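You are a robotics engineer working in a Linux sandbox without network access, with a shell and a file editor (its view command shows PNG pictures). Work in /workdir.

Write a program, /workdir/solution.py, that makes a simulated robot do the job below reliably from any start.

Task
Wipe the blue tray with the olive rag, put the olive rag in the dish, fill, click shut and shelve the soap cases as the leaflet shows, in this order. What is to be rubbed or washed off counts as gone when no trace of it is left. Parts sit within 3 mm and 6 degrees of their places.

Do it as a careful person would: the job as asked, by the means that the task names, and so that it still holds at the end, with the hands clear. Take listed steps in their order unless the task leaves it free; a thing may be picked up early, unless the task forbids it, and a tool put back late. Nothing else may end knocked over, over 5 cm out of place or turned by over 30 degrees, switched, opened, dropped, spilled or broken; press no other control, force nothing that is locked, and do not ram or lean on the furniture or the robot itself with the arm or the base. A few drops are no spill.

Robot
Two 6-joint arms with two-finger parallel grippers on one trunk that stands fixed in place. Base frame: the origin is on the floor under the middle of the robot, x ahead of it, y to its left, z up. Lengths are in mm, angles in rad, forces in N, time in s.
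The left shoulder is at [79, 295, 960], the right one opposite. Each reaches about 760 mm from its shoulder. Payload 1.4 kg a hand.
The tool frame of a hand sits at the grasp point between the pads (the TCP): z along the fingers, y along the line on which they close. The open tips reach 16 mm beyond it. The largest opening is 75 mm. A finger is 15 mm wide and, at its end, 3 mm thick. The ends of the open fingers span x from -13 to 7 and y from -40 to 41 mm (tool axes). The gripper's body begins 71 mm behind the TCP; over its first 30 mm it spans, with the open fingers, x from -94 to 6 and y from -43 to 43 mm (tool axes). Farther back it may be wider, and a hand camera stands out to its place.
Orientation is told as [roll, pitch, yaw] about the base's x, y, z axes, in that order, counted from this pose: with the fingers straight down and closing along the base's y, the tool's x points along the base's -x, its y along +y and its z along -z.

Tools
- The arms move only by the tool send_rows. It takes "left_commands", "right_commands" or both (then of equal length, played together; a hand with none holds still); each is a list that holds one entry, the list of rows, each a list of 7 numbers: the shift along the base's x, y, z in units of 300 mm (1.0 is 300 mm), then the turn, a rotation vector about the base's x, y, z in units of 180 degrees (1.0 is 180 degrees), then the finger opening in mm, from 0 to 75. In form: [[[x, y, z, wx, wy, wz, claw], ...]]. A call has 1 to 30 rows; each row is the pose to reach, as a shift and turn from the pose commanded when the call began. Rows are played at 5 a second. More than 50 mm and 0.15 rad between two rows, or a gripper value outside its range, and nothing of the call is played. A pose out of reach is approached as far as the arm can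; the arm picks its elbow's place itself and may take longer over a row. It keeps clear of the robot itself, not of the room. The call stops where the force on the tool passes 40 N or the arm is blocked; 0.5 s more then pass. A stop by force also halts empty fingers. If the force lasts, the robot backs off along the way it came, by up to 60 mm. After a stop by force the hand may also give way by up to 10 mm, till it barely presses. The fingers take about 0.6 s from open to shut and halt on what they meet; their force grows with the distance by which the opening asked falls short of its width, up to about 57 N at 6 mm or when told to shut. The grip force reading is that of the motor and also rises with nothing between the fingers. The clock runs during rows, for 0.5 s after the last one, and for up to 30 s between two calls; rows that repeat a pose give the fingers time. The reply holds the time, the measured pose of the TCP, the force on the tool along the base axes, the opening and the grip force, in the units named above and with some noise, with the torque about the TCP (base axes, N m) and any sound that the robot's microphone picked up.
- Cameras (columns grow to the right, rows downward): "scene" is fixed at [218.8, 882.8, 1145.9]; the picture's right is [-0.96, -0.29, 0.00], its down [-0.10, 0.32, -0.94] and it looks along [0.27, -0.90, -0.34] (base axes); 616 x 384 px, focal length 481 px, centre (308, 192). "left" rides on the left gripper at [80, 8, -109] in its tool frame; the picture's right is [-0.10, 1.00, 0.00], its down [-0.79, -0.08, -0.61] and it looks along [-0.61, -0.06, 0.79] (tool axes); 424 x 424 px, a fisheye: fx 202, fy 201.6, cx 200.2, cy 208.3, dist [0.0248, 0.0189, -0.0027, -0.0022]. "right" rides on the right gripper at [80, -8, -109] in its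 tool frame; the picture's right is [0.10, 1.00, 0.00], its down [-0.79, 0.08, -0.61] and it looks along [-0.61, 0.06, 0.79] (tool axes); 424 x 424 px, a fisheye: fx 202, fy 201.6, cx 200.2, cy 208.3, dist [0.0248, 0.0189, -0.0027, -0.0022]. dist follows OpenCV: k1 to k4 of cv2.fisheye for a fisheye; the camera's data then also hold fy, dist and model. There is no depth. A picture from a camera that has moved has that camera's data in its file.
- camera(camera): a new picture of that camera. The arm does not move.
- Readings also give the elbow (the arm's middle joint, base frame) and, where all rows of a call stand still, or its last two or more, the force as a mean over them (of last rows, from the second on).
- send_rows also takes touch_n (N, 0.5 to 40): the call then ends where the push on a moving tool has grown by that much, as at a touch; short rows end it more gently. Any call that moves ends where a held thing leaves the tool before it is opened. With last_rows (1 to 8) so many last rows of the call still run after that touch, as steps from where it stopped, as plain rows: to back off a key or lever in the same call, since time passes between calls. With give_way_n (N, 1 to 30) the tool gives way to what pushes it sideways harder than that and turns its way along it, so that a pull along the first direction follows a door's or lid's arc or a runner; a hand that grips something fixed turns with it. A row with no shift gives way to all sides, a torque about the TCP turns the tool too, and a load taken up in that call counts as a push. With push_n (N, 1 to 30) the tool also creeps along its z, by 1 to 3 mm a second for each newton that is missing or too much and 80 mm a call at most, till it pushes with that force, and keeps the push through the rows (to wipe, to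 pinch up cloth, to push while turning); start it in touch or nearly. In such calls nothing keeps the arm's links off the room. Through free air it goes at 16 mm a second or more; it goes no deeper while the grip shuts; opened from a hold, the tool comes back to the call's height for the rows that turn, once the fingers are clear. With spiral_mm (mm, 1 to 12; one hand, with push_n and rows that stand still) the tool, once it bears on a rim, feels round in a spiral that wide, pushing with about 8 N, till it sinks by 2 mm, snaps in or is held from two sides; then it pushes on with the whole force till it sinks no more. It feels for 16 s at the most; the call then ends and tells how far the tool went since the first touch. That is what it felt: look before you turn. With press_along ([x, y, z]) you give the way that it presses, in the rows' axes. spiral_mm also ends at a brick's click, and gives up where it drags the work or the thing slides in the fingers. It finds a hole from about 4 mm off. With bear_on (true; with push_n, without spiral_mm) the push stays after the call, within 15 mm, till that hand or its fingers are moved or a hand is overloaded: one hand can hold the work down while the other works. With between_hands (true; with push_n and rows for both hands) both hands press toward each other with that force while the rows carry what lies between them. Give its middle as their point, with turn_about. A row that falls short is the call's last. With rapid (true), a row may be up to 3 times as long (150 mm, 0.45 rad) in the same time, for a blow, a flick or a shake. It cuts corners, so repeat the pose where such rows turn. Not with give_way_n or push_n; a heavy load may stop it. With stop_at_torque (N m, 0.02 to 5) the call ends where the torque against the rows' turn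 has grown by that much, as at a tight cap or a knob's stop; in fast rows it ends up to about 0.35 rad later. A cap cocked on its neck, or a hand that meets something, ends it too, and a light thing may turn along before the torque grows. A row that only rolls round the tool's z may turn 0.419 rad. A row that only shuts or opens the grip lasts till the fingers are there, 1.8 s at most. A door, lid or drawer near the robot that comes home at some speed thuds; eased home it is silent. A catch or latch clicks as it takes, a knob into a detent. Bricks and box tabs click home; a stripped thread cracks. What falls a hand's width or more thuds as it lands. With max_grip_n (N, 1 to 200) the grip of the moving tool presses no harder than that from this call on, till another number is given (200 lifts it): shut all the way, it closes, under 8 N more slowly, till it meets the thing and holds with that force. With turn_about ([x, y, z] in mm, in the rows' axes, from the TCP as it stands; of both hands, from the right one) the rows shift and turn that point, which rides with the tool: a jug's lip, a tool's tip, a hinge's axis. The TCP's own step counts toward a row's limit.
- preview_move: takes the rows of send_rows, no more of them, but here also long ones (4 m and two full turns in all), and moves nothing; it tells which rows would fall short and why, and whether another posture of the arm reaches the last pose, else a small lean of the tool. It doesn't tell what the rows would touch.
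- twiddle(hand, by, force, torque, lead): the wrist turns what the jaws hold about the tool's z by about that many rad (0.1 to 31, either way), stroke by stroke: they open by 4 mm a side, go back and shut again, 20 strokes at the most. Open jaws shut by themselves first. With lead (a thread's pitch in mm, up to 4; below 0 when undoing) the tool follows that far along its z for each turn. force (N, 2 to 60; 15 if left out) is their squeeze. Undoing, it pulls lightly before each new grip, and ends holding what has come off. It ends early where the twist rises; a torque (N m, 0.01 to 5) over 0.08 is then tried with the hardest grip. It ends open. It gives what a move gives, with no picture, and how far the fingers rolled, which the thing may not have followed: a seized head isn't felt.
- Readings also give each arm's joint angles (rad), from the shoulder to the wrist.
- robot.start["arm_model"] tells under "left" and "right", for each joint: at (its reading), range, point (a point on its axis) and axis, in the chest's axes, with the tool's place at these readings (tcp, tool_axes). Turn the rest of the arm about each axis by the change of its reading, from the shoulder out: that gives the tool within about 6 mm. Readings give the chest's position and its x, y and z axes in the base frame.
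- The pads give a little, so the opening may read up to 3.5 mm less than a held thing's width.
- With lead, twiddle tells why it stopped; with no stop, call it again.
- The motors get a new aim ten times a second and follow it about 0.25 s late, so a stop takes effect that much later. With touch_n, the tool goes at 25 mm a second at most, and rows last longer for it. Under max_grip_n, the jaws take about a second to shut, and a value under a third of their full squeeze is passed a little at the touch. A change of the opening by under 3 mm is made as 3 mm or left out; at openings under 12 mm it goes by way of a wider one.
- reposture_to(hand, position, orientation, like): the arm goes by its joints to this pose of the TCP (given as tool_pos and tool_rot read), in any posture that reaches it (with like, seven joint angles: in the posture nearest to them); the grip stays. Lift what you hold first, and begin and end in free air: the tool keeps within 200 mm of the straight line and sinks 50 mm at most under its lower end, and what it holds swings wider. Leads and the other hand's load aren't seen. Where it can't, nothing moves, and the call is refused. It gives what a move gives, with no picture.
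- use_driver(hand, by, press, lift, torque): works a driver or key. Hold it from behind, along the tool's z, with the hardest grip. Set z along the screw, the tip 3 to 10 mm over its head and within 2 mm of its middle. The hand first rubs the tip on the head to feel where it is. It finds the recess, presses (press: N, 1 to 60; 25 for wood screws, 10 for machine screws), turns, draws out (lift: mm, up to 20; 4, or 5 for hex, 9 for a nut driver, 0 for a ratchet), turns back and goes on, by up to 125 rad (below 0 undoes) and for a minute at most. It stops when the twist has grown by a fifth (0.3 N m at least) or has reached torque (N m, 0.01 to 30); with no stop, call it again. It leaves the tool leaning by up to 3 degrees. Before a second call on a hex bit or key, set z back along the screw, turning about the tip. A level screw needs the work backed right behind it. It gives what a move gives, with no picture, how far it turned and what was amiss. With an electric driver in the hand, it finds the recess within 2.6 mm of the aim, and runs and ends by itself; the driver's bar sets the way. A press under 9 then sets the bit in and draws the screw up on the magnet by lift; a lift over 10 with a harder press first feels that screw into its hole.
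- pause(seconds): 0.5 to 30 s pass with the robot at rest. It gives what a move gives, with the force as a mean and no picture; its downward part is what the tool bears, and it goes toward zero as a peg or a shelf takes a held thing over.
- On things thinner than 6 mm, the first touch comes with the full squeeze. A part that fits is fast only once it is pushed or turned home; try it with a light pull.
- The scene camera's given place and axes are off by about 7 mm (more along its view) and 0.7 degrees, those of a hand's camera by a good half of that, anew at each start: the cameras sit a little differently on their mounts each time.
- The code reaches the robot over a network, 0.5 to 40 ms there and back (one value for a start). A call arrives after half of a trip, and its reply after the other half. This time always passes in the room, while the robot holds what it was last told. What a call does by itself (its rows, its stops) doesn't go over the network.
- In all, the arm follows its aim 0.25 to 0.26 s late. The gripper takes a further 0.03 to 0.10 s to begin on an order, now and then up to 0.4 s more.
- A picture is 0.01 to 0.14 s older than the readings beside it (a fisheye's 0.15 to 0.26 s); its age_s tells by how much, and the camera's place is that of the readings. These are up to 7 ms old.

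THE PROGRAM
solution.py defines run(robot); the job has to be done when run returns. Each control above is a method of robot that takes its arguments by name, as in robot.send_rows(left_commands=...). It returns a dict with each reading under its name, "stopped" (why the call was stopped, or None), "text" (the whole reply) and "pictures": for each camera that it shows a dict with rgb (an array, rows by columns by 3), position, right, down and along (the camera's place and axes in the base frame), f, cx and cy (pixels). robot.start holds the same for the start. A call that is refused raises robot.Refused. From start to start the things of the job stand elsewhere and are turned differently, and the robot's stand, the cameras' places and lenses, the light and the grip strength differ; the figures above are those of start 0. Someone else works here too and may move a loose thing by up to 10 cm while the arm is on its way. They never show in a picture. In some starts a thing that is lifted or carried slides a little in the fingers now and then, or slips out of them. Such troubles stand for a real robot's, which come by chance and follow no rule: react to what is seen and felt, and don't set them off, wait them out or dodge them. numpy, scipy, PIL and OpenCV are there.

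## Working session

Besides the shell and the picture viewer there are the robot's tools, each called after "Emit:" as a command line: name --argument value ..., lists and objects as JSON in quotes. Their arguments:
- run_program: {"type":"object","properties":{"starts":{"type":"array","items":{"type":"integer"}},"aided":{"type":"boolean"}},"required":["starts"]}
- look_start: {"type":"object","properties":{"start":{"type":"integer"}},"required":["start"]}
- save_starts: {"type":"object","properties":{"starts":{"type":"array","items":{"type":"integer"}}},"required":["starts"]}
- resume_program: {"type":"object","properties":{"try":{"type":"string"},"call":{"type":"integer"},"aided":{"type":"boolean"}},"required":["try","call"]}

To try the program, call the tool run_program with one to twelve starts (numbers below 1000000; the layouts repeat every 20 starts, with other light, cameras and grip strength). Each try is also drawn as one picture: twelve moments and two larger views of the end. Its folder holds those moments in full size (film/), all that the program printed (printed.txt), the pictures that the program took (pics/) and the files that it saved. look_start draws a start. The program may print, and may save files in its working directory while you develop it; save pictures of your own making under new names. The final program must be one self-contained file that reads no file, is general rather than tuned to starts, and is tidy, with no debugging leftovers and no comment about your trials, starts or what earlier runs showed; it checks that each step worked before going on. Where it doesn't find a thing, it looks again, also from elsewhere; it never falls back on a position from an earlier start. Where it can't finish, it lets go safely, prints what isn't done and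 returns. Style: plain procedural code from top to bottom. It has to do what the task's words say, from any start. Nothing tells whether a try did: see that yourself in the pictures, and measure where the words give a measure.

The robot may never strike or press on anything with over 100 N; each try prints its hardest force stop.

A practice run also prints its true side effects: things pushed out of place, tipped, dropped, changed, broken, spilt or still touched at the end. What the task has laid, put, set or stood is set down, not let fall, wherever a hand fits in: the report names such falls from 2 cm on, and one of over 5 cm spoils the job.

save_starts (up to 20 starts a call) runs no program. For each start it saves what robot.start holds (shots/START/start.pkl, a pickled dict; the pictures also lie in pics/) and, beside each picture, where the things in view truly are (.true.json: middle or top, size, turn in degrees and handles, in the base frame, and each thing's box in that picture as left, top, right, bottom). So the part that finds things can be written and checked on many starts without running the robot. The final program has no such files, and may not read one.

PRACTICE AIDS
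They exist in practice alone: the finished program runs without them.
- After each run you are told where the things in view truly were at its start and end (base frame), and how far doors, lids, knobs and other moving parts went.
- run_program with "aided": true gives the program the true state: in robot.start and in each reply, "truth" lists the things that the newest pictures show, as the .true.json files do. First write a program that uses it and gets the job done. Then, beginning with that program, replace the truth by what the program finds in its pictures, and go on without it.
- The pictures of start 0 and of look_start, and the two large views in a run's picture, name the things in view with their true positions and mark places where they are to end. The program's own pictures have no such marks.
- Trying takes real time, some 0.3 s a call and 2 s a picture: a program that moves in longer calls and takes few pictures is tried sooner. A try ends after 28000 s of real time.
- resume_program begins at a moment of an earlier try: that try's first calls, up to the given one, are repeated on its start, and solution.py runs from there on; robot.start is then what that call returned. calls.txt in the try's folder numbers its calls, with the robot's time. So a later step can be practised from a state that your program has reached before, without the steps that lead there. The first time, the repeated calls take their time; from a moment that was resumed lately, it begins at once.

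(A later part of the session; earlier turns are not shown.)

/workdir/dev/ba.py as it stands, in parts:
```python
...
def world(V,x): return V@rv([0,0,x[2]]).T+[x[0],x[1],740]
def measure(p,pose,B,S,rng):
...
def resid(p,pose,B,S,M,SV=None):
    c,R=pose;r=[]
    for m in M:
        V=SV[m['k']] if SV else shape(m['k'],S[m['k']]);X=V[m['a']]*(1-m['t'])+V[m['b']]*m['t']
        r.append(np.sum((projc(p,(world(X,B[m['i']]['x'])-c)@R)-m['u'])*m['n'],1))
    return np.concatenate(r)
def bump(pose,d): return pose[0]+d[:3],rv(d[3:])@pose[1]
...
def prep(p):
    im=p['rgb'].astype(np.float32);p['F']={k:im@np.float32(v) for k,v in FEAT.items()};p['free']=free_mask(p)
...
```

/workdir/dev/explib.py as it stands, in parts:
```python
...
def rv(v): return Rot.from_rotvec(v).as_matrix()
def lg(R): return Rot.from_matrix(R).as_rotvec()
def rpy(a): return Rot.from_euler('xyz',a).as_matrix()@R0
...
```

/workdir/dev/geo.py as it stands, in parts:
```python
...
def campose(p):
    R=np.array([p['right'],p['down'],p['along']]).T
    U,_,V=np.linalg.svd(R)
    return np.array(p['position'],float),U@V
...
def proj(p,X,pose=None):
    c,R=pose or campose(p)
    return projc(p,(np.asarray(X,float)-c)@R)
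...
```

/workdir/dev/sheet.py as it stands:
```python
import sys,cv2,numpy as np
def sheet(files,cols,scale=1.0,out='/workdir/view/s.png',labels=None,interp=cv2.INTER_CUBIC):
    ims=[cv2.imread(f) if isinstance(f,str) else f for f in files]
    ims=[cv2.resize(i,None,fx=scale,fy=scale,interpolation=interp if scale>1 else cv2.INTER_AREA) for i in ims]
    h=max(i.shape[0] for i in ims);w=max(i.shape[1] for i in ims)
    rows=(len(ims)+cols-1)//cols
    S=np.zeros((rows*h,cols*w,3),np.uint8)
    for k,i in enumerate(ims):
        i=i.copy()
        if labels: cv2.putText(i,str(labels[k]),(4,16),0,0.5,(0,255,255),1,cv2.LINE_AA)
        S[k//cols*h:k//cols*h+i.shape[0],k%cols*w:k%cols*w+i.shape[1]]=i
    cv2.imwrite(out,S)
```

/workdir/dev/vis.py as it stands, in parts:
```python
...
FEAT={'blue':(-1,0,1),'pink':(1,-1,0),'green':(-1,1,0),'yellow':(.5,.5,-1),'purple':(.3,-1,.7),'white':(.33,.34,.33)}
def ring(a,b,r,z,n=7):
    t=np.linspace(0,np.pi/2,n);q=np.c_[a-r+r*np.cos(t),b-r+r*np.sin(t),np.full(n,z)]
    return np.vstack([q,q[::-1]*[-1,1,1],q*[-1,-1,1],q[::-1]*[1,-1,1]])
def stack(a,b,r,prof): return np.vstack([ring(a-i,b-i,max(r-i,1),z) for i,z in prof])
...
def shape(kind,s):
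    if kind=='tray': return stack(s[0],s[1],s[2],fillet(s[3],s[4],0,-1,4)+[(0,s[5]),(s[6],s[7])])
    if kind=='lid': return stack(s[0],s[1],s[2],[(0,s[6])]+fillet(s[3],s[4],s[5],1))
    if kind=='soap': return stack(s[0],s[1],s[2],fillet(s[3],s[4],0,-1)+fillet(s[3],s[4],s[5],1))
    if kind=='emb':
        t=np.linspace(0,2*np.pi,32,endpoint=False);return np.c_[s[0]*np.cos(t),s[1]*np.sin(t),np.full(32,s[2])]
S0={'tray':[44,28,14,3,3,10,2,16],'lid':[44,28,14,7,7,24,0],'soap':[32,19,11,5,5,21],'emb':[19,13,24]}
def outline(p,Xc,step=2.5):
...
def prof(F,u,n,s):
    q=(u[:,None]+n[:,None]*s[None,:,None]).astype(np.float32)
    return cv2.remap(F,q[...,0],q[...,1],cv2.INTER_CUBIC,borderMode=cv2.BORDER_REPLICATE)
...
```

View /workdir/view/a.png

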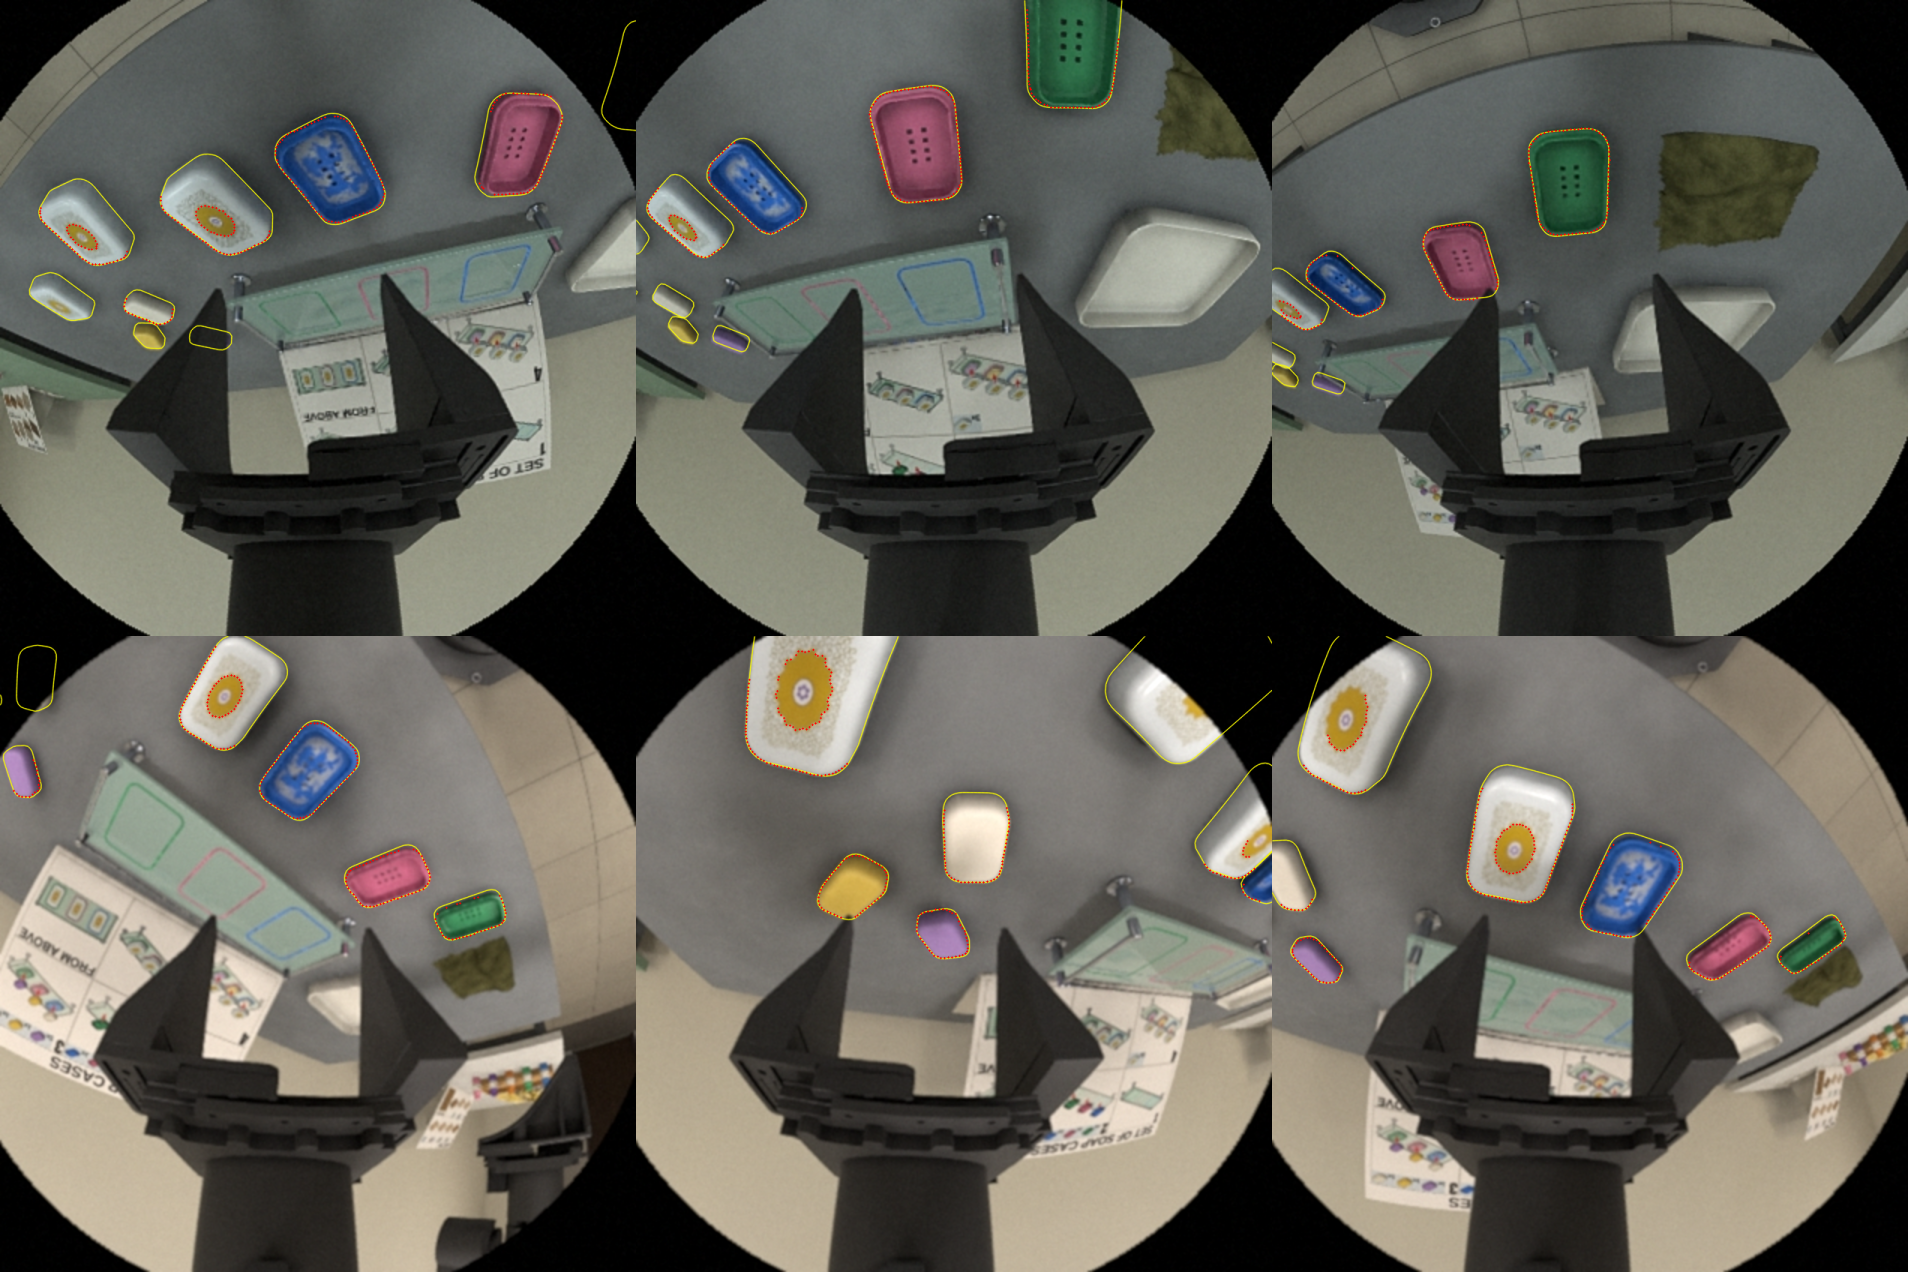

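```bash
cd /workdir/dev; cat > ba2.py <<'E'
from ba import *
import scipy.sparse as sp, scipy.sparse.linalg as sl
A=pickle.load(open('ba0.pkl','rb'))
S={k:np.array(v,float) for k,v in S0.items()}
free=[('tray',i) for i in range(8)]+[('lid',i) for i in (0,1,2,3,4,5)]+[('soap',i) for i in range(6)]+[('emb',i) for i in range(3)]
sig={('tray',0):.3,('tray',1):.3,('tray',7):.3,('lid',0):.3,('lid',1):.3,('lid',5):.3,('soap',0):.3,('soap',1):.3,('soap',5):.3,('emb',2):.3}
FN=list(FEAT);bias=np.zeros(len(FN));intr=np.zeros(3)
ns=len(free);idx=ns+len(FN)+3
for d in A.values():
    for b in d['B']:b['x0']=b['x'].copy();b['ix']=idx;idx+=3
    for x in d['D']:prep(x['p']);x['ix']=idx;idx+=6;x['p0']={k:x['p'][k] for k in('cx','cy','f','fy')}
for it in range(7):
    H=np.zeros((idx,idx));g=np.zeros(idx);allr=[];per={}
    SV={k:shape(k,S[k]) for k in S};SVd=[]
    for k,i in free:
        s=S[k].copy();s[i]+=0.01;SVd.append({**SV,k:shape(k,s)})
    for d in A.values():
        B=d['B']
        for x in d['D']:
            p=x['p'];pose=x['pose'];o=x['p0']
            p.update(cx=o['cx']+intr[0],cy=o['cy']+intr[1],f=o['f']*(1+intr[2]/200),fy=o['fy']*(1+intr[2]/200))
            M=measure(p,pose,B,S,2);x['M']=M
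            for m in M:
                r=resid(p,pose,B,S,[m],SV);cols=[];J=[]
                for j,e in enumerate(np.diag([.1]*3+[1e-3]*3)):cols.append(x['ix']+j);J.append((resid(p,bump(pose,e),B,S,[m],SV)-r)/e.sum())
                b=B[m['i']];x0=b['x']
                for j,e in enumerate(np.diag([.1,.1,1e-3])):
                    b['x']=x0+e;cols.append(b['ix']+j);J.append((resid(p,pose,B,S,[m],SV)-r)/e.sum())
                b['x']=x0
                for j,(k,i) in enumerate(free):
                    if k==m['k']:cols.append(j);J.append((resid(p,pose,B,S,[m],SVd[j])-r)/0.01)
                if m['k']!='emb':
                    j=FN.index(m['f']);cols.append(ns+j);J.append(np.ones(len(r)));r=r+bias[j]
                for j,v in enumerate([m['n'][:,0],m['n'][:,1],np.sum(m['n']*(m['u']-[p['cx'],p['cy']]),1)/200]):cols.append(ns+len(FN)+j);J.append(v)
                J=np.array(J).T;s=0.6 if m['k']=='emb' else 0.3;w=1/(1+(r/(1.5*s))**2)/s**2/4
                H[np.ix_(cols,cols)]+=J.T@(J*w[:,None]);g[cols]+=J.T@(w*r);per.setdefault((m['k'],m['f']),[]).append(r)
            p0=campose(p);e=np.r_[pose[0]-p0[0],lg(pose[1]@p0[1].T)];Pm=np.array([1/15**2]*3+[1/0.06**2]*3);c=x['ix']+np.arange(6)
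            H[c,c]+=Pm;g[c]+=Pm*e
        for b in B:
            c=b['ix']+np.arange(3);Pm=1/np.array([.3,.3,.005])**2;H[c,c]+=Pm;g[c]+=Pm*(b['x']-b['x0'])
    for j,(k,i) in enumerate(free):
        s=sig.get((k,i),3);H[j,j]+=1/s**2;g[j]+=(S[k][i]-S0[k][i])/s**2
    for j in range(len(FN)+3):H[ns+j,ns+j]+=1
    dx=-np.linalg.solve(H,g)
    for j,(k,i) in enumerate(free):S[k][i]+=dx[j]
    bias+=dx[ns:ns+len(FN)];intr+=dx[ns+len(FN):ns+len(FN)+3]
    for d in A.values():
        for b in d['B']:b['x']=b['x']+dx[b['ix']:b['ix']+3]
        for x in d['D']:
            x['pose']=bump(x['pose'],dx[x['ix']:x['ix']+6]);c=x['ix']+np.arange(6);x['H']=H[np.ix_(c,c)]
    if it in(0,6):print(it,{k:round(1.48*np.median(abs(np.concatenate(v))),2) for k,v in per.items()})
print(S,dict(zip(FN,bias.round(2))),intr)
for d in A.values():
    print(np.array([(b['x']-b['x0'])*[1,1,57] for b in d['B']]).std(0))
    for x in d['D']:x['p'].pop('F');x['p'].pop('free')
pickle.dump((A,S),open('ba1.pkl','wb'))
E
time python3 ba2.py
```

```text
0 {('tray', 'blue'): np.float64(0.77), ('lid', 'white'): np.float64(0.36), ('emb', 'yellow'): np.float64(1.05), ('tray', 'pink'): np.float64(0.62), ('soap', 'white'): np.float64(0.36), ('tray', 'green'): np.float64(0.5), ('soap', 'purple'): np.float64(0.64), ('soap', 'yellow'): np.float64(0.53)}
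6 {('tray', 'blue'): np.float64(0.21), ('lid', 'white'): np.float64(0.12), ('emb', 'yellow'): np.float64(0.27), ('tray', 'pink'): np.float64(0.18), ('soap', 'white'): np.float64(0.11), ('tray', 'green'): np.float64(0.19), ('soap', 'purple'): np.float64(0.27), ('soap', 'yellow'): np.float64(0.16)}
{'tray': array([44.07, 28.12, 17.24, 14.7 ,  6.46,  8.44,  2.75, 14.1 ]), 'lid': array([44.07, 28.15, 17.26,  5.85,  6.68, 23.49,  0.  ]), 'soap': array([32.19, 19.29, 13.6 ,  4.08,  6.26, 20.21]), 'emb': array([18.09, 11.88, 23.11])} {'blue': np.float64(0.04), 'pink': np.float64(0.11), 'green': np.float64(-0.03), 'yellow': np.float64(-0.32), 'purple': np.float64(-0.34), 'white': np.float64(-0.29)} [0.09 0.   0.41]
[0.29 0.25 0.23]
[0.2  0.2  0.21]
[0.21 0.24 0.15]
[0.31 0.27 0.16]
[0.18 0.23 0.16]
real	0m20.704s
user	0m18.908s
sys	0m1.385s
```

```bash
cd /workdir/dev; cat > err.py <<'E'
from ba import *
from scipy.optimize import least_squares
A,S=pickle.load(open('ba1.pkl','rb'))
def grav(pt,ax,P):
    com=[(pt[1]+pt[2])/2,(pt[2]+pt[3])/2,(pt[3]+pt[4])/2,pt[5],pt[5]*0.6+P*0.4];ms=[1.47,0.98,0.47,0.40,0.75]
    return np.array([sum(m*ax[j]@np.cross(c-pt[j],[0,0,-9.81])/1000 for k,(c,m) in enumerate(zip(com,ms)) if k+1>=j) for j in range(6)])
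data=[]
for n,d in A.items():
    for h in('left','right'):
        m=d['model'][h];X=[]
        for x in d['D']:
            if x['h']!=h or x['e']>2 or len(x['M'])<3:continue
            P,R,J,pt,ax=fk(m,np.array(x['q']),jac=True);c0,R0_=campose(x['p'])
            Jc=np.array([np.r_[np.cross(a,c0-p),a] for a,p in zip(ax,pt)]).T
            e=np.r_[x['pose'][0]-c0,lg(x['pose'][1]@R0_.T)]
            Mo=np.zeros((6,6));Mo[:3,:3]=R;Mo[3:,3:]=R
            X.append(dict(e=e,Jc=Jc,tau=grav(pt,ax,P),Mo=Mo,C=np.linalg.inv(x['H']),q=np.array(x['q'])[IDX],c0=c0,P=np.array(x['P']),R=R,pt=pt,ax=ax))
        data.append((n,h,X))
pickle.dump(data,open('errdata.pkl','wb'))
def fit(X,cols,name,verbose):
    Hs=[];
    for x in X:
        blocks=cols(x);x['A']=np.hstack([b for b,s in blocks]);sg=np.concatenate([np.broadcast_to(s,b.shape[1]) for b,s in blocks])
    N=np.diag(1/sg**2);g=0
    for x in X:
        W=np.linalg.inv(x['C']*2+np.diag([.3]*3+[.001]*3)**2);N=N+x['A'].T@W@x['A'];g=g+x['A'].T@W@x['e']
    th=np.linalg.solve(N,g);r=np.array([x['e']-x['A']@th for x in X])
    tip=np.array([q[:3]+np.cross(q[3:],x['P']-x['c0']) for q,x in zip(r,X)])
    if verbose:print(name,th*verbose)
    return np.r_[r[:,:3].std(0),np.degrees(r[:,3:].std(0)),tip.std(0)]
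off=lambda x:(x['Jc'],0.04);mnt=lambda x:(x['Mo'],np.array([4]*3+[.01]*3));cmp_=lambda x:(x['Jc']*x['tau'],np.array([.01,.01,.01,.03,.03,.03]))
def base(x):
    B=np.zeros((6,6));B[:3,:3]=np.eye(3);B[3:,3:]=np.eye(3);B[:3,3:]=np.array([np.cross(a,x['c0']-x['pt'][0]) for a in np.eye(3)]).T
    return B,np.array([3]*3+[.01]*3)
bl=lambda x:(x['Jc']*np.tanh(x['tau']/0.05),0.01)
gain=lambda x:(x['Jc']*(x['q']-[0,.8,1.2,.8,1.57,0]),0.02)
if __name__=='__main__':
  for nm,c in [('mount',[mnt]),('off+mount',[off,mnt]),('+cmp',[off,mnt,cmp_]),('+base',[off,mnt,cmp_,base]),('+bl',[off,mnt,cmp_,bl]),('+gain',[off,mnt,cmp_,gain]),('all',[off,mnt,cmp_,bl,base,gain])]:
    print(nm,np.mean([fit(X,lambda x:[f(x) for f in c],'',0) for n,h,X in data],0))
  for n,h,X in data:
    fit(X,lambda x:[off(x),mnt(x),cmp_(x)],n[4:]+h[0],np.r_[[57.3]*6,[1]*3,[57.3]*3,[57.3]*6])
  print(np.mean([np.sqrt(np.diag(x['C']))*[1,1,1,57,57,57] for n,h,X in data for x in X],0))
  for n,h,X in data:
    t=np.array([np.r_[x['e'][:3]+np.cross(x['e'][3:],x['P']-x['c0']),np.degrees(x['e'][3:])] for x in X]);print(n,h,'tip err',t.mean(0),t.std(0))
E
python3 err.py
```

```text
mount [1.61 2.48 1.62 0.63 0.4  0.23 1.64 2.78 1.6 ]
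off+mount [1.41 2.21 1.44 0.31 0.3  0.19 1.29 2.21 1.36]
+cmp [1.3  2.12 1.4  0.3  0.31 0.2  1.13 2.11 1.24]
+base [1.01 1.35 0.98 0.2  0.27 0.19 0.84 1.29 0.95]
+bl [1.28 2.11 1.39 0.3  0.31 0.2  1.11 2.09 1.24]
+gain [1.21 1.65 1.35 0.29 0.28 0.24 1.01 1.47 1.21]
all [0.92 1.31 0.96 0.19 0.24 0.16 0.78 1.24 0.88]Traceback (most recent call last):
  File "/workdir/dev/err.py", line 41, in <module>
    fit(X,lambda x:[off(x),mnt(x),cmp_(x)],n[4:]+h[0],np.r_[[57.3]*6,[1]*3,[57.3]*3,[57.3]*6])
    ~~~^^^^^^^^^^^^^^^^^^^^^^^^^^^^^^^^^^^^^^^^^^^^^^^^^^^^^^^^^^^^^^^^^^^^^^^^^^^^^^^^^^^^^^^
  File "/workdir/dev/err.py", line 29, in fit
    if verbose:print(name,th*verbose)
       ^^^^^^^
ValueError: The truth value of an array with more than one element is ambiguous. Use a.any() or a.all()
```

```bash
cd /workdir/dev; sed -i 's/if verbose:print/if name:print/' err.py; python3 err.py | tail -22; python3 - <<'E'
from err import *
for i in (0,1,5):
    n,h,X=data[i]
    fit(X,lambda x:[off(x),mnt(x),cmp_(x),base(x)],'',0)
    print(n,h)
    for x in X:
        tip=x['e'][:3]+np.cross(x['e'][3:],x['P']-x['c0'])
        print(x['P'],'tip',tip,'jt',np.degrees(np.linalg.solve(x['Jc'],x['e'])),'toolrot',np.degrees(x['R'].T@x['e'][3:]),np.sqrt(np.diag(x['C']))[:3].max().round(1))
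E
```

```text
all [0.92 1.31 0.96 0.19 0.24 0.16 0.78 1.24 0.88]
start1l [-0.28  0.4  -0.5   1.14  0.7  -0.13 -4.45 -3.03  6.53 -0.52 -0.61  0.15  0.    0.01  0.03  0.42  2.74  0.44]
start1r [ 0.11 -1.2   1.28 -3.88  0.62 -1.87  8.9   8.44 -7.65  0.16 -0.44 -0.39  0.    0.02  0.24 -0.21  0.93  0.24]
start2l [ 0.1  -1.89  1.76 -2.33 -0.05 -1.91  2.52 -0.26 -1.43 -0.57 -0.5   0.16  0.    0.1   0.02 -0.02  0.23 -2.09]
start2r [ 0.03  0.44  1.06  1.2  -0.02  1.79 -4.06 -0.71  2.88 -0.42 -0.61  0.16  0.    0.03 -0.37  0.95  0.06  1.35]
start5l [-1.37  0.52 -1.68  0.26 -1.2   2.3  -3.95  0.02  7.21  1.15  0.82 -0.21  0.   -0.03  0.31  1.69 -0.17  0.93]
start5r [ 0.21  1.63 -2.42  3.36  0.22  0.22  0.87 -2.91 -1.84  0.79  0.57 -0.07  0.   -0.06  0.07  0.66 -5.3  -0.14]
start8l [-0.98  0.05  0.    1.29 -2.73 -2.98  2.21  1.89 -3.9   0.96 -0.13 -0.07  0.    0.01 -0.13  0.71  1.26  0.76]
start8r [-0.07  0.23 -2.41  2.64  0.18  0.05 -6.29  2.6   4.52 -0.65 -0.36 -0.1   0.    0.01  0.32  0.41 -2.95 -2.19]
start13l [-1.21  0.9  -0.95  2.31 -1.39 -1.36  1.42 -5.17 -3.71 -1.36 -0.39  0.26  0.    0.03 -0.1   0.42  1.79 -0.73]
start13r [ 0.13 -2.52  1.54 -1.76  0.03 -1.45 -1.49  3.51 -1.42 -0.4  -0.63 -0.25  0.    0.12 -0.03  0.65  1.9   0.13]
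[0.71 0.44 0.53 0.1  0.18 0.06]
004_start1 left tip err [ 3.36  1.5  -6.03  1.55  0.19  0.34] [1.18 1.23 0.69 0.27 0.27 0.2 ]
004_start1 right tip err [-7.21  4.52  2.51 -0.62 -3.11  1.98] [1.38 2.17 1.58 0.84 0.32 0.19]
004_start2 left tip err [-1.13  0.69 -0.3   0.28 -2.14 -1.87] [1.94 0.8  0.68 0.31 0.3  0.31]
004_start2 right tip err [ 2.94  1.03 -3.41  0.8   0.65 -1.7 ] [1.43 2.5  1.99 0.68 0.41 0.23]
004_start5 left tip err [ 4.3   4.65 -8.81 -1.67  3.16  2.93] [2.59 2.2  2.08 0.71 0.59 0.38]
004_start5 right tip err [-6.89 -3.03  0.34 -1.15  2.88 -0.14] [2.82 7.28 3.01 1.56 0.62 0.5 ]
004_start8 left tip err [-5.7   3.22  4.78 -1.81  1.69 -2.88] [1.74 4.11 1.91 1.13 0.42 0.41]
004_start8 right tip err [-0.56  1.95 -2.   -0.16  1.89  0.12] [2.19 4.61 1.57 0.85 0.33 0.14]
004_start13 left tip err [-3.7   5.89  0.54  1.27  1.41 -0.36] [1.33 3.29 2.72 0.59 0.24 0.16]
004_start13 right tip err [ 1.89  4.39  6.36  0.25 -2.09  1.87] [2.18 1.89 1.44 0.45 0.31 0.13]
004_start1 left
[426.9  -8.8 870.4] tip [ 5.1   3.2  -7.22] jt [-0.11  1.72 -1.31  0.55  1.61 -0.25] toolrot [-1.91  0.17  0.3 ] 0.4
[475.2 167.8 880. ] tip [ 2.31  1.64 -6.54] jt [ 0.22  1.27 -0.57 -0.1   1.36  0.09] toolrot [-1.37  0.37  0.11] 0.8
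[397.9 268.8 862. ] tip [ 2.04 -0.65 -5.88] jt [ 0.63  1.42 -0.59 -0.28  1.28  0.57] toolrot [-1.05  0.89  0.02] 1.2
[424.4  -7.8 840.4] tip [ 6.04  3.33 -7.02] jt [-0.25  1.91 -1.73  0.86  1.44 -0.34] toolrot [-1.83  0.41  0.26] 0.4
[446.  169.2 843.6] tip [ 2.74  0.18 -6.36] jt [ 0.43  1.81 -1.32  0.46  1.49  0.34] toolrot [-1.07  1.25 -0.01] 0.6
[387.1 256.8 874.3] tip [ 2.92  0.82 -5.69] jt [ 0.28  1.58 -0.56 -0.41  1.02  0.08] toolrot [-1.01  0.46  0.24] 1.0
[425.   29.2 838.5] tip [ 5.14  3.47 -6.27] jt [-0.17  1.74 -1.5   0.71  1.52 -0.19] toolrot [-1.83  0.17  0.19] 0.4
[444.5 170.8 869.4] tip [ 2.79  2.09 -5.54] jt [ 0.12  1.25 -0.52 -0.23  1.3  -0.09] toolrot [-1.35  0.    0.31] 0.7
[373.7 257.8 867.7] tip [ 2.99  1.92 -6.  ] jt [ 0.22  1.73 -0.65 -0.36  1.22  0.22] toolrot [-1.3   0.41 -0.02] 1.0
[475.2  37.9 885.3] tip [ 3.42  1.73 -6.63] jt [ 0.19  2.44 -3.08  1.65  1.76  0.26] toolrot [-1.79  0.89 -0.1 ] 0.8
[441.4 173.2 887.4] tip [ 3.   -0.35 -6.57] jt [ 0.51  1.75 -1.09  0.24  1.51  0.41] toolrot [-1.14  1.12 -0.08] 0.8
[405.3 278.3 907.4] tip [ 1.85  0.44 -4.71] jt [ 0.53  1.11 -0.13 -0.47  1.44  0.28] toolrot [-1.32  0.07  0.32] 1.3
[432.7  43.5 916. ] tip [ 4.4   2.43 -6.32] jt [ 0.04  2.05 -2.09  1.09  1.7   0.15] toolrot [-1.89  0.62 -0.03] 1.1
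[437.5 187.3 864.2] tip [ 3.1   1.41 -6.13] jt [ 0.25  1.65 -1.03  0.15  1.44  0.19] toolrot [-1.43  0.65  0.1 ] 0.8
[394.8 243.8 915.5] tip [ 1.94  0.41 -5.09] jt [ 0.5   0.98 -0.14 -0.44  1.4   0.43] toolrot [-1.38  0.43  0.09] 2.0
[428.6  35.3 843.4] tip [ 4.38  2.56 -6.45] jt [ 0.02  1.81 -1.61  0.84  1.63 -0.03] toolrot [-1.81  0.65  0.12] 0.5
[522.1 111.5 904.1] tip [ 2.42  0.27 -5.07] jt [ 0.37  1.71 -1.94  1.08  1.56  0.14] toolrot [-1.52  0.65  0.24] 1.6
[570.3  60.6 868.6] tip [ 3.94  2.11 -5.05] jt [ 0.08  2.02 -2.77  1.79  1.5  -0.09] toolrot [-1.65  0.64  0.31] 1.4
004_start1 right
[449.2  23.3 917.5] tip [-3.72  8.64  6.9 ] jt [  1.49 -13.48  25.14 -15.61   1.24  -0.77] toolrot [ 1.   -4.02 -1.91] 0.7
[ 559.8 -279.6  828.4] tip [-7.73  2.19  3.31] jt [ 0.69 -4.93  8.61 -6.7   0.83 -1.62] toolrot [ 0.9  -2.88 -2.5 ] 0.3
[ 645.5 -334.9  833.7] tip [-8.44  3.41  3.76] jt [ 0.6  -6.79 13.09 -9.06  0.65 -1.81] toolrot [ 0.96 -2.56 -2.49] 0.5
[447.7 -52.8 835.7] tip [-6.41  5.25  0.47] jt [ 1.51 -4.03  7.   -5.96  1.27 -0.87] toolrot [ 0.58 -3.01 -2.55] 0.3
[ 418.2 -171.6  921.6] tip [-6.91  7.47  2.44] jt [ 1.97 -3.71  4.68 -4.11  1.17 -0.61] toolrot [-0.45 -3.18 -2.47] 0.6
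[ 463.6 -360.4  844.7] tip [-7.67  2.46  3.97] jt [ 0.62 -4.14  5.83 -4.7   0.72 -1.63] toolrot [ 0.82 -2.86 -2.52] 0.4
[448.3  37.6 830.9] tip [-9.2   6.73  1.54] jt [ 1.86 -2.34  4.57 -4.35  1.66 -0.87] toolrot [ 0.14 -2.56 -2.04] 0.3
[ 539.  -264.4  910.4] tip [-6.96  4.23  2.32] jt [ 0.98 -6.27 10.63 -7.42  0.9  -1.32] toolrot [ 0.38 -3.07 -2.38] 0.4
[ 632.4 -343.9  837.1] tip [-7.78  4.53  4.09] jt [ 0.7  -5.65 10.7  -7.84  0.54 -1.74] toolrot [ 0.35 -2.81 -2.18] 0.6
[423.  -64.3 872.9] tip [-8.78  4.98  2.78] jt [ 1.94 -2.84  4.34 -3.93  1.7  -0.75] toolrot [ 0.78 -2.6  -2.22] 0.3
[ 411.5 -192.9  881.6] tip [-6.02  5.03  0.54] jt [ 1.49 -4.09  5.81 -4.89  0.83 -0.73] toolrot [ 0.95 -3.1  -2.3 ] 0.6
[ 468.6 -356.7  919.8] tip [-6.32  3.16  2.29] jt [ 0.68 -4.59  6.5  -4.92  0.57 -1.65] toolrot [ 0.28 -2.95 -2.57] 0.6
[461.2  -4.1 836.6] tip [-8.45  6.84  1.38] jt [ 1.79 -2.94  5.44 -4.99  1.52 -0.83] toolrot [-0.1  -2.81 -2.15] 0.3
[ 564.5 -271.   849.8] tip [-5.69 -0.63  0.92] jt [  0.37  -8.45  15.93 -10.24   0.81  -1.88] toolrot [ 1.9  -2.   -2.71] 0.2
[ 610.1 -318.7  857.7] tip [-8.18  3.22  3.51] jt [ 0.67 -5.18  9.49 -7.07  0.73 -1.86] toolrot [ 1.14 -2.5  -2.61] 0.8
[468.9 -51.4 913. ] tip [-7.44  2.11  1.69] jt [ 1.3  -4.11  6.65 -5.46  1.59 -1.28] toolrot [ 1.67 -2.19 -3.1 ] 0.7
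[ 517.4 -108.3  904.8] tip [-8.18  6.9   2.43] jt [ 1.59 -4.89  8.35 -6.29  1.17 -1.06] toolrot [ 0.26 -2.95 -2.43] 0.4
[570.9 -58.  870.2] tip [-8.17  4.65  3.34] jt [ 1.29 -3.94  7.39 -5.97  1.32 -1.4 ] toolrot [-0.07 -2.73 -2.04] 0.6
[ 332.2 -328.4  948.7] tip [-4.89  4.67 -0.01] jt [ 1.31 -4.24  4.47 -3.55  0.41 -1.08] toolrot [ 0.71 -3.27 -2.38] 2.0
004_start5 right
[460.4 -60.3 861.6] tip [ -6.17 -13.23   1.03] jt [-0.39  0.72 -1.56  4.39  1.43 -0.34] toolrot [ 3.12  2.24 -0.91] 0.5
[ 529.4 -318.7  901.1] tip [-9.42 -2.51  1.26] jt [-0.01  1.31 -2.82  4.8   1.06  0.03] toolrot [1.41 3.16 0.19] 0.5
[ 588.9 -393.9  839.7] tip [-8.16 -0.79 -2.26] jt [-0.02  1.99 -3.95  5.4   0.87  0.03] toolrot [-0.12  3.43  0.91] 0.2
[ 402.7 -209.2  861.7] tip [-8.38 -8.17  0.67] jt [-0.26  0.56 -1.22  3.95  1.17 -0.24] toolrot [ 2.67  2.23 -0.79] 0.5
[ 482.  -420.7  872.8] tip [-9.09  3.11 -3.39] jt [ 0.22  0.56 -0.97  3.52  0.49  0.28] toolrot [ 0.62  3.06 -0.  ] 0.5
[ 445.2 -498.8  930.7] tip [-6.34 10.43  0.62] jt [ 1.04  0.8  -1.66  4.18  0.63  1.02] toolrot [ 1.36  2.79 -0.58] 1.0
[482.7 -62.1 891.3] tip [ 1.61  4.18 -4.17] jt [ 1.47  3.75 -5.73  4.87  2.89 -1.74] toolrot [ 2.78  2.17 -3.41] 2.0
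[ 510.7 -326.9  833.4] tip [-6.64 -2.89  5.36] jt [-0.    1.68 -3.99  5.48  1.09  0.08] toolrot [ 1.01  3.19 -0.1 ] 0.4
[ 571.2 -385.9  925.3] tip [-9.63 -0.   -1.72] jt [ 0.05  2.08 -4.05  5.43  0.79 -0.03] toolrot [0.21 3.53 0.32] 0.6
[ 405.5 -211.1  905.2] tip [-7.66 -9.86  0.71] jt [-0.57  0.56 -1.22  3.81  1.06 -0.57] toolrot [ 1.63  3.02 -0.54] 0.6
[ 500.9 -405.8  883.4] tip [-9.09  3.21  1.74] jt [ 0.31  0.78 -1.9   4.21  0.57  0.2 ] toolrot [ 1.32  2.8  -0.27] 0.8
[ 486.2 -472.8  888.3] tip [-7.08  7.18  2.3 ] jt [ 0.68  1.33 -2.86  4.84  0.71  0.63] toolrot [ 1.49  2.97 -0.2 ] 0.7
[438.1 -55.9 885.6] tip [ -6.93 -14.    -3.34] jt [-0.49  0.34 -0.63  3.92  1.19 -0.53] toolrot [ 3.04  2.45 -0.81] 0.5
[ 515.5 -332.3  844. ] tip [-9.98 -0.44 -2.03] jt [ 0.21  0.47 -1.17  3.9   0.9   0.08] toolrot [ 1.41  2.93 -0.52] 0.4
[ 563.5 -430.8  910.2] tip [-7.93  0.2  -1.24] jt [ 0.03  2.53 -4.93  5.82  0.73  0.02] toolrot [-0.51  3.45  0.36] 0.5
[ 368.5 -192.2  879.9] tip [ -2.29 -13.56   4.84] jt [-1.21  0.9  -2.05  4.17  1.38 -1.06] toolrot [0.55 3.37 0.02] 0.7
[ 521.4 -111.6  903.2] tip [ -7.17 -13.    -1.02] jt [-0.61  0.87 -1.87  4.46  1.23 -0.54] toolrot [ 1.83  3.3  -0.12] 0.5
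[ 330.6 -329.8  948.1] tip [-3.72 -4.36  6.74] jt [-0.31  1.93 -3.28  4.4   0.97 -0.5 ] toolrot [ 0.68  3.13 -0.18] 3.7
```

```bash
cd /workdir/dev; cat > shelf1.py <<'E'
from ba import *
A,S=pickle.load(open('ba1.pkl','rb'))
def top(p,pose,z,x0,x1,y0,y1,res=0.5):
    X,Y=np.meshgrid(np.arange(x1,x0,-res),np.arange(y1,y0,-res),indexing='ij')
    uv=proj(p,np.stack([X,Y,X*0+z],-1),pose).astype(np.float32)
    return cv2.remap(p['rgb'][...,::-1],uv[...,0],uv[...,1],cv2.INTER_CUBIC)
if __name__=='__main__':
    D=A['004_start1']['D']
    ims=[top(D[i]['p'],D[i]['pose'],780,520,740,-140,260) for i in (16,17,35,36,19,12)]
    sheet(ims,2,1,'../view/a.png')
E
python3 shelf1.py
```

```text
(no output)
```

View /workdir/view/a.png

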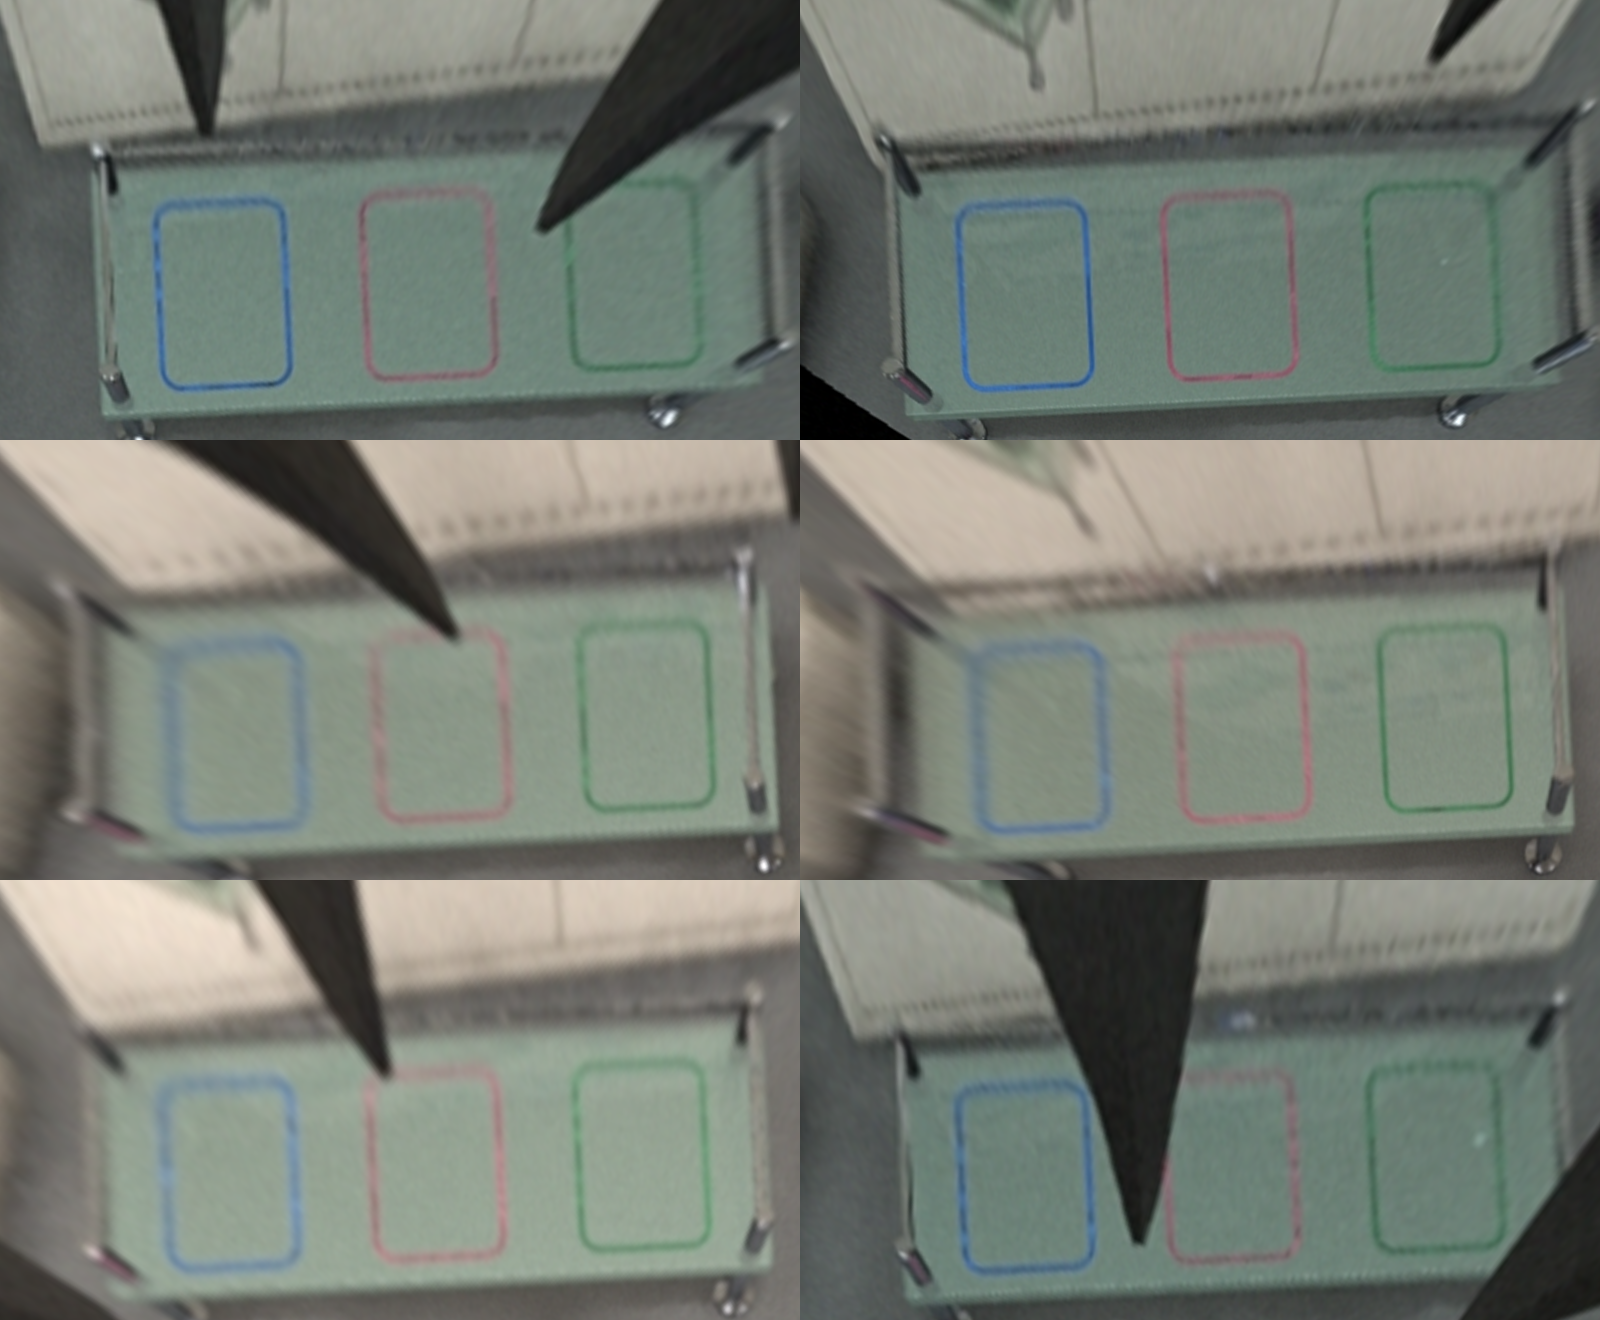

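```bash
cd /workdir/dev; cat > shelf2.py <<'E'
from shelf1 import *
from scipy.optimize import least_squares
def ridges(F,u,n,rng):
    s=np.arange(-rng-3,rng+3.01,0.5);t=np.c_[-n[:,1],n[:,0]]
    v=(prof(F,u,n,s)+prof(F,u+t,n,s)+prof(F,u-t,n,s))/3
    v=(v[:,:-2]+v[:,1:-1]+v[:,2:])/3;s=s[1:-1]
    g=v[:,5:-5]-(v[:,:-10]+v[:,10:])/2;s=s[5:-5]
    k=np.argmax(g[:,1:-1],1)+1;i=np.arange(len(u))
    a,b,c=g[i,k-1],g[i,k],g[i,k+1];ok=(b>=a)&(b>=c)
    return s[k]+0.25*(a-c)/np.minimum(a-2*b+c,-1e-6)*ok,b*ok
def marks(s): return [ring(s[0],s[1],s[2],s[3])+[0,k*s[4],0] for k in(1,0,-1)]
s=np.array([46.5,32.5,10,40,103.])
FE=['blue','pink','green'];PS={}
for n,d in A.items():
    for x in d['D']:prep(x['p'])
    x=d['D'][16];im=top(x['p'],x['pose'],780,480,760,-220,280,1).astype(np.float32)[...,::-1]
    F=[im@np.float32(FEAT[f]) for f in FE];F=[np.clip(f-cv2.medianBlur(np.clip(f+100,0,255).astype(np.uint8),15)+100,0,15) for f in F]
    best=(0,)
    for yaw in np.radians(np.arange(-20,20.1,1)):
        sc=0
        for V,f in zip(marks(s),F):
            K=np.zeros((361,361),np.float32);w=V@rv([0,0,yaw]).T;cv2.polylines(K,[np.int32(180-w[:,[1,0]])],True,1);sc=sc+cv2.filter2D(f,-1,K,borderType=cv2.BORDER_CONSTANT)
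        i=np.unravel_index(sc.argmax(),sc.shape);best=max(best,(sc.max(),760-i[0],280-i[1],yaw))
    PS[n]=np.array(best[1:],float)
N=list(A)
for rng in (4,3,2,2):
    ms=[]
    for j,n in enumerate(N):
        for x in A[n]['D']:
            if len(x['M'])<4 or np.sqrt(np.diag(np.linalg.inv(x['H'])))[:3].max()>1.0:continue
            p=x['p'];c,R=x['pose']
            for k,V in enumerate(marks(s)):
                Xc=(world(V,PS[n])-c)@R
                if np.linalg.norm(Xc.mean(0))>300:continue
                a,b,t,u,nn=outline(p,Xc);d,g=ridges(p['F'][FE[k]],u,nn,rng);ui=np.clip(np.round(u).astype(int),0,423)
                ok=(p['free'][ui[:,1],ui[:,0]]>4)&(g>4)
                if ok.sum()>20:ms.append((j,x,k,a[ok],b[ok],t[ok],(u+d[:,None]*nn)[ok],nn[ok]))
    def f(v):
        Vs=marks(v[:5]);return np.concatenate([np.sum((proj(x['p'],world(Vs[k][a]*(1-t)+Vs[k][b]*t,v[5+3*j:8+3*j]),x['pose'])-u)*nn,1) for j,x,k,a,b,t,u,nn in ms])
    r=least_squares(f,np.r_[s,np.concatenate([PS[n] for n in N])],loss='cauchy',f_scale=0.4);s=r.x[:5]
    for j,n in enumerate(N):PS[n]=r.x[5+3*j:8+3*j]
    print(len(ms),s,1.48*np.median(abs(r.fun)))
print({n:v*[1,1,57.3] for n,v in PS.items()})
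pickle.dump(PS,open('ps.pkl','wb'))
ims=[]
for n,i in (('004_start1',17),('004_start1',36),('004_start8',17),('004_start13',16)):
    x=A[n]['D'][i];X,Y=np.meshgrid(np.arange(100,-100,-.5),np.arange(200,-200,-.5),indexing='ij')
    uv=proj(x['p'],world(np.stack([X,Y,X*0+s[3]],-1),PS[n]),x['pose']).astype(np.float32)
    im=cv2.remap(x['p']['rgb'][...,::-1],uv[...,0],uv[...,1],cv2.INTER_CUBIC);im[::20,::20]=255;im[200,::4]=255;im[::4,400]=255;ims.append(im)
sheet(ims,2,1,'../view/a.png')
E
python3 shelf2.py
```

```text
65 [ 46.84  32.54  11.81  35.33 105.19] 0.17825032749785655
57 [ 46.9   32.53  10.85  35.25 105.22] 0.1720783641100023
57 [ 46.9   32.53  10.78  35.24 105.22] 0.16566632667681805
57 [ 46.9   32.53  10.78  35.24 105.22] 0.16489870898096032
{'004_start1': array([601.94,  43.77,   2.76]), '004_start2': array([598.22, -17.23,  -0.51]), '004_start5': array([589.46, -82.64,  -6.53]), '004_start8': array([601.84,  22.36,   2.36]), '004_start13': array([593.77,   5.08,  -0.73])}
```

View /workdir/view/a.png

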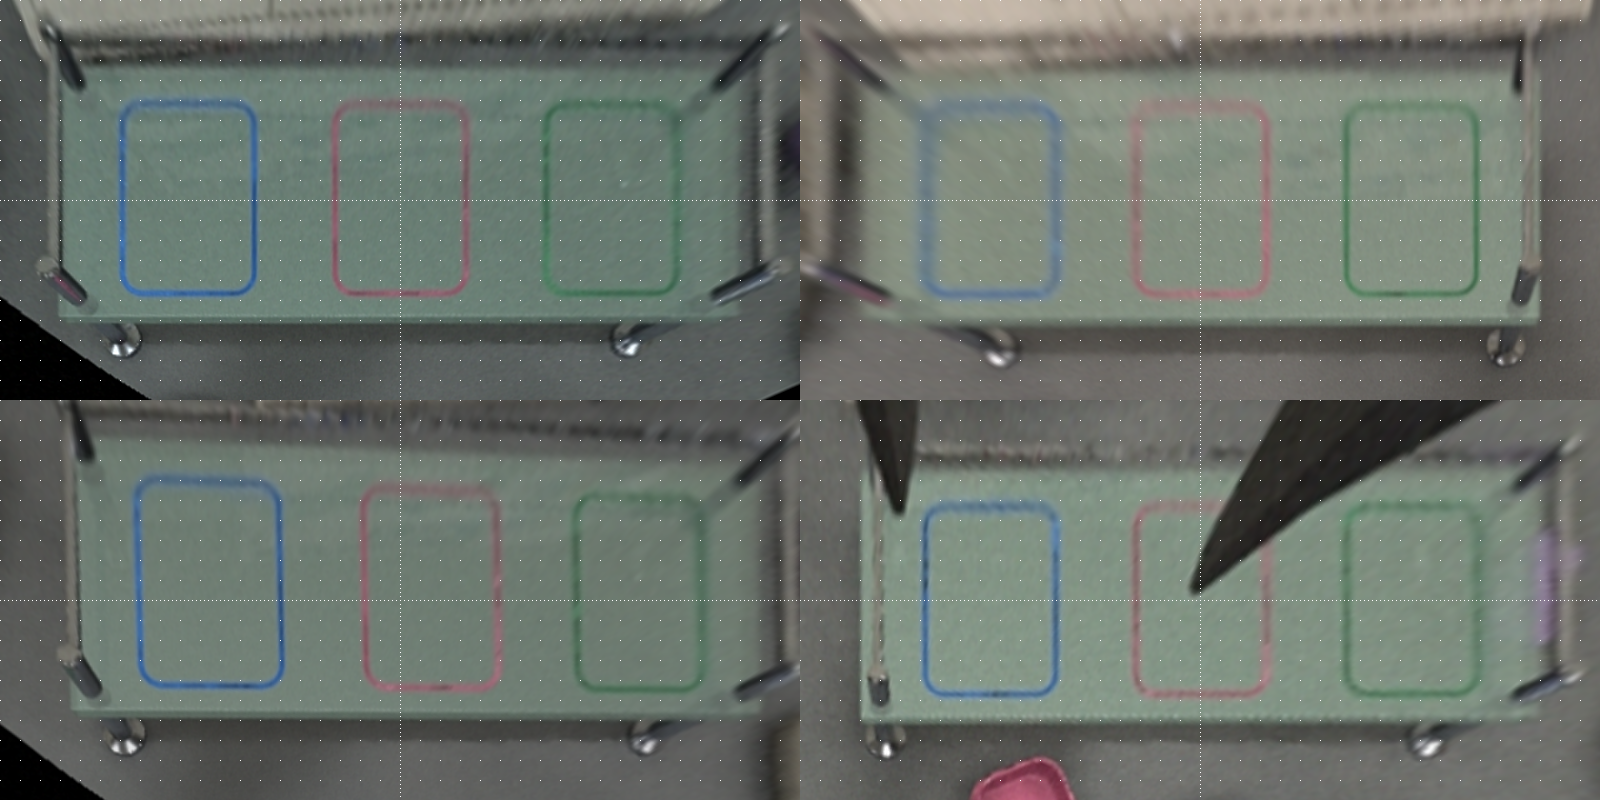

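```bash
cd /workdir/dev; python3 - <<'E'
from ba import *
A,S=pickle.load(open('ba1.pkl','rb'))
ims=[]
for n in ['004_start1','004_start5']:
  for h in('left','right'):
    X=[x for x in A[n]['D'] if x['h']==h]
    im=np.percentile([x['p']['rgb'] for x in X],70,axis=0)
    im=(255*(im/255)**0.6).astype(np.uint8)[160:330,50:350,::-1]
    im=cv2.resize(im,None,fx=3,fy=3,interpolation=cv2.INTER_CUBIC)
    x=X[0];R=rpy(x['rot'])
    for P in [(0,0,0),(0,37.5,0),(0,-37.5,0),(0,37.5,16),(0,-37.5,16),(7,37.5,0),(7,-37.5,0),(6,37.5,-71),(6,-37.5,-71)]:
        u=(proj(x['p'],R@P+x['P'])-[50,160]+.5)*3-.5;cv2.circle(im,tuple(np.round(u).astype(int)),2,(0,0,255),-1)
    ims.append(im)
    print(h,np.mean([rpy(x['rot']).T@(x['p']['position']-np.array(x['P'])) for x in X],0),np.mean([rpy(x['rot']).T@campose(x['p'])[1] for x in X],0).T.round(4).tolist())
sheet(ims,2,1,'../view/a.png')
E
```

```text
left [  81.3     7.45 -108.12] [[-0.0967, 0.9953, 0.0003], [-0.7872, -0.0763, -0.612], [-0.6091, -0.0594, 0.7909]]
right [  80.76   -7.46 -108.45] [[0.098, 0.9952, 0.0001], [-0.7873, 0.0776, -0.6116], [-0.6087, 0.0599, 0.7911]]
left [  81.31    7.38 -108.14] [[-0.0983, 0.9952, -0.0021], [-0.7873, -0.079, -0.6115], [-0.6087, -0.0584, 0.7912]]
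right [  80.85   -7.5  -108.45] [[0.0967, 0.9953, -0.0021], [-0.7869, 0.0752, -0.6124], [-0.6094, 0.0609, 0.7905]]
```

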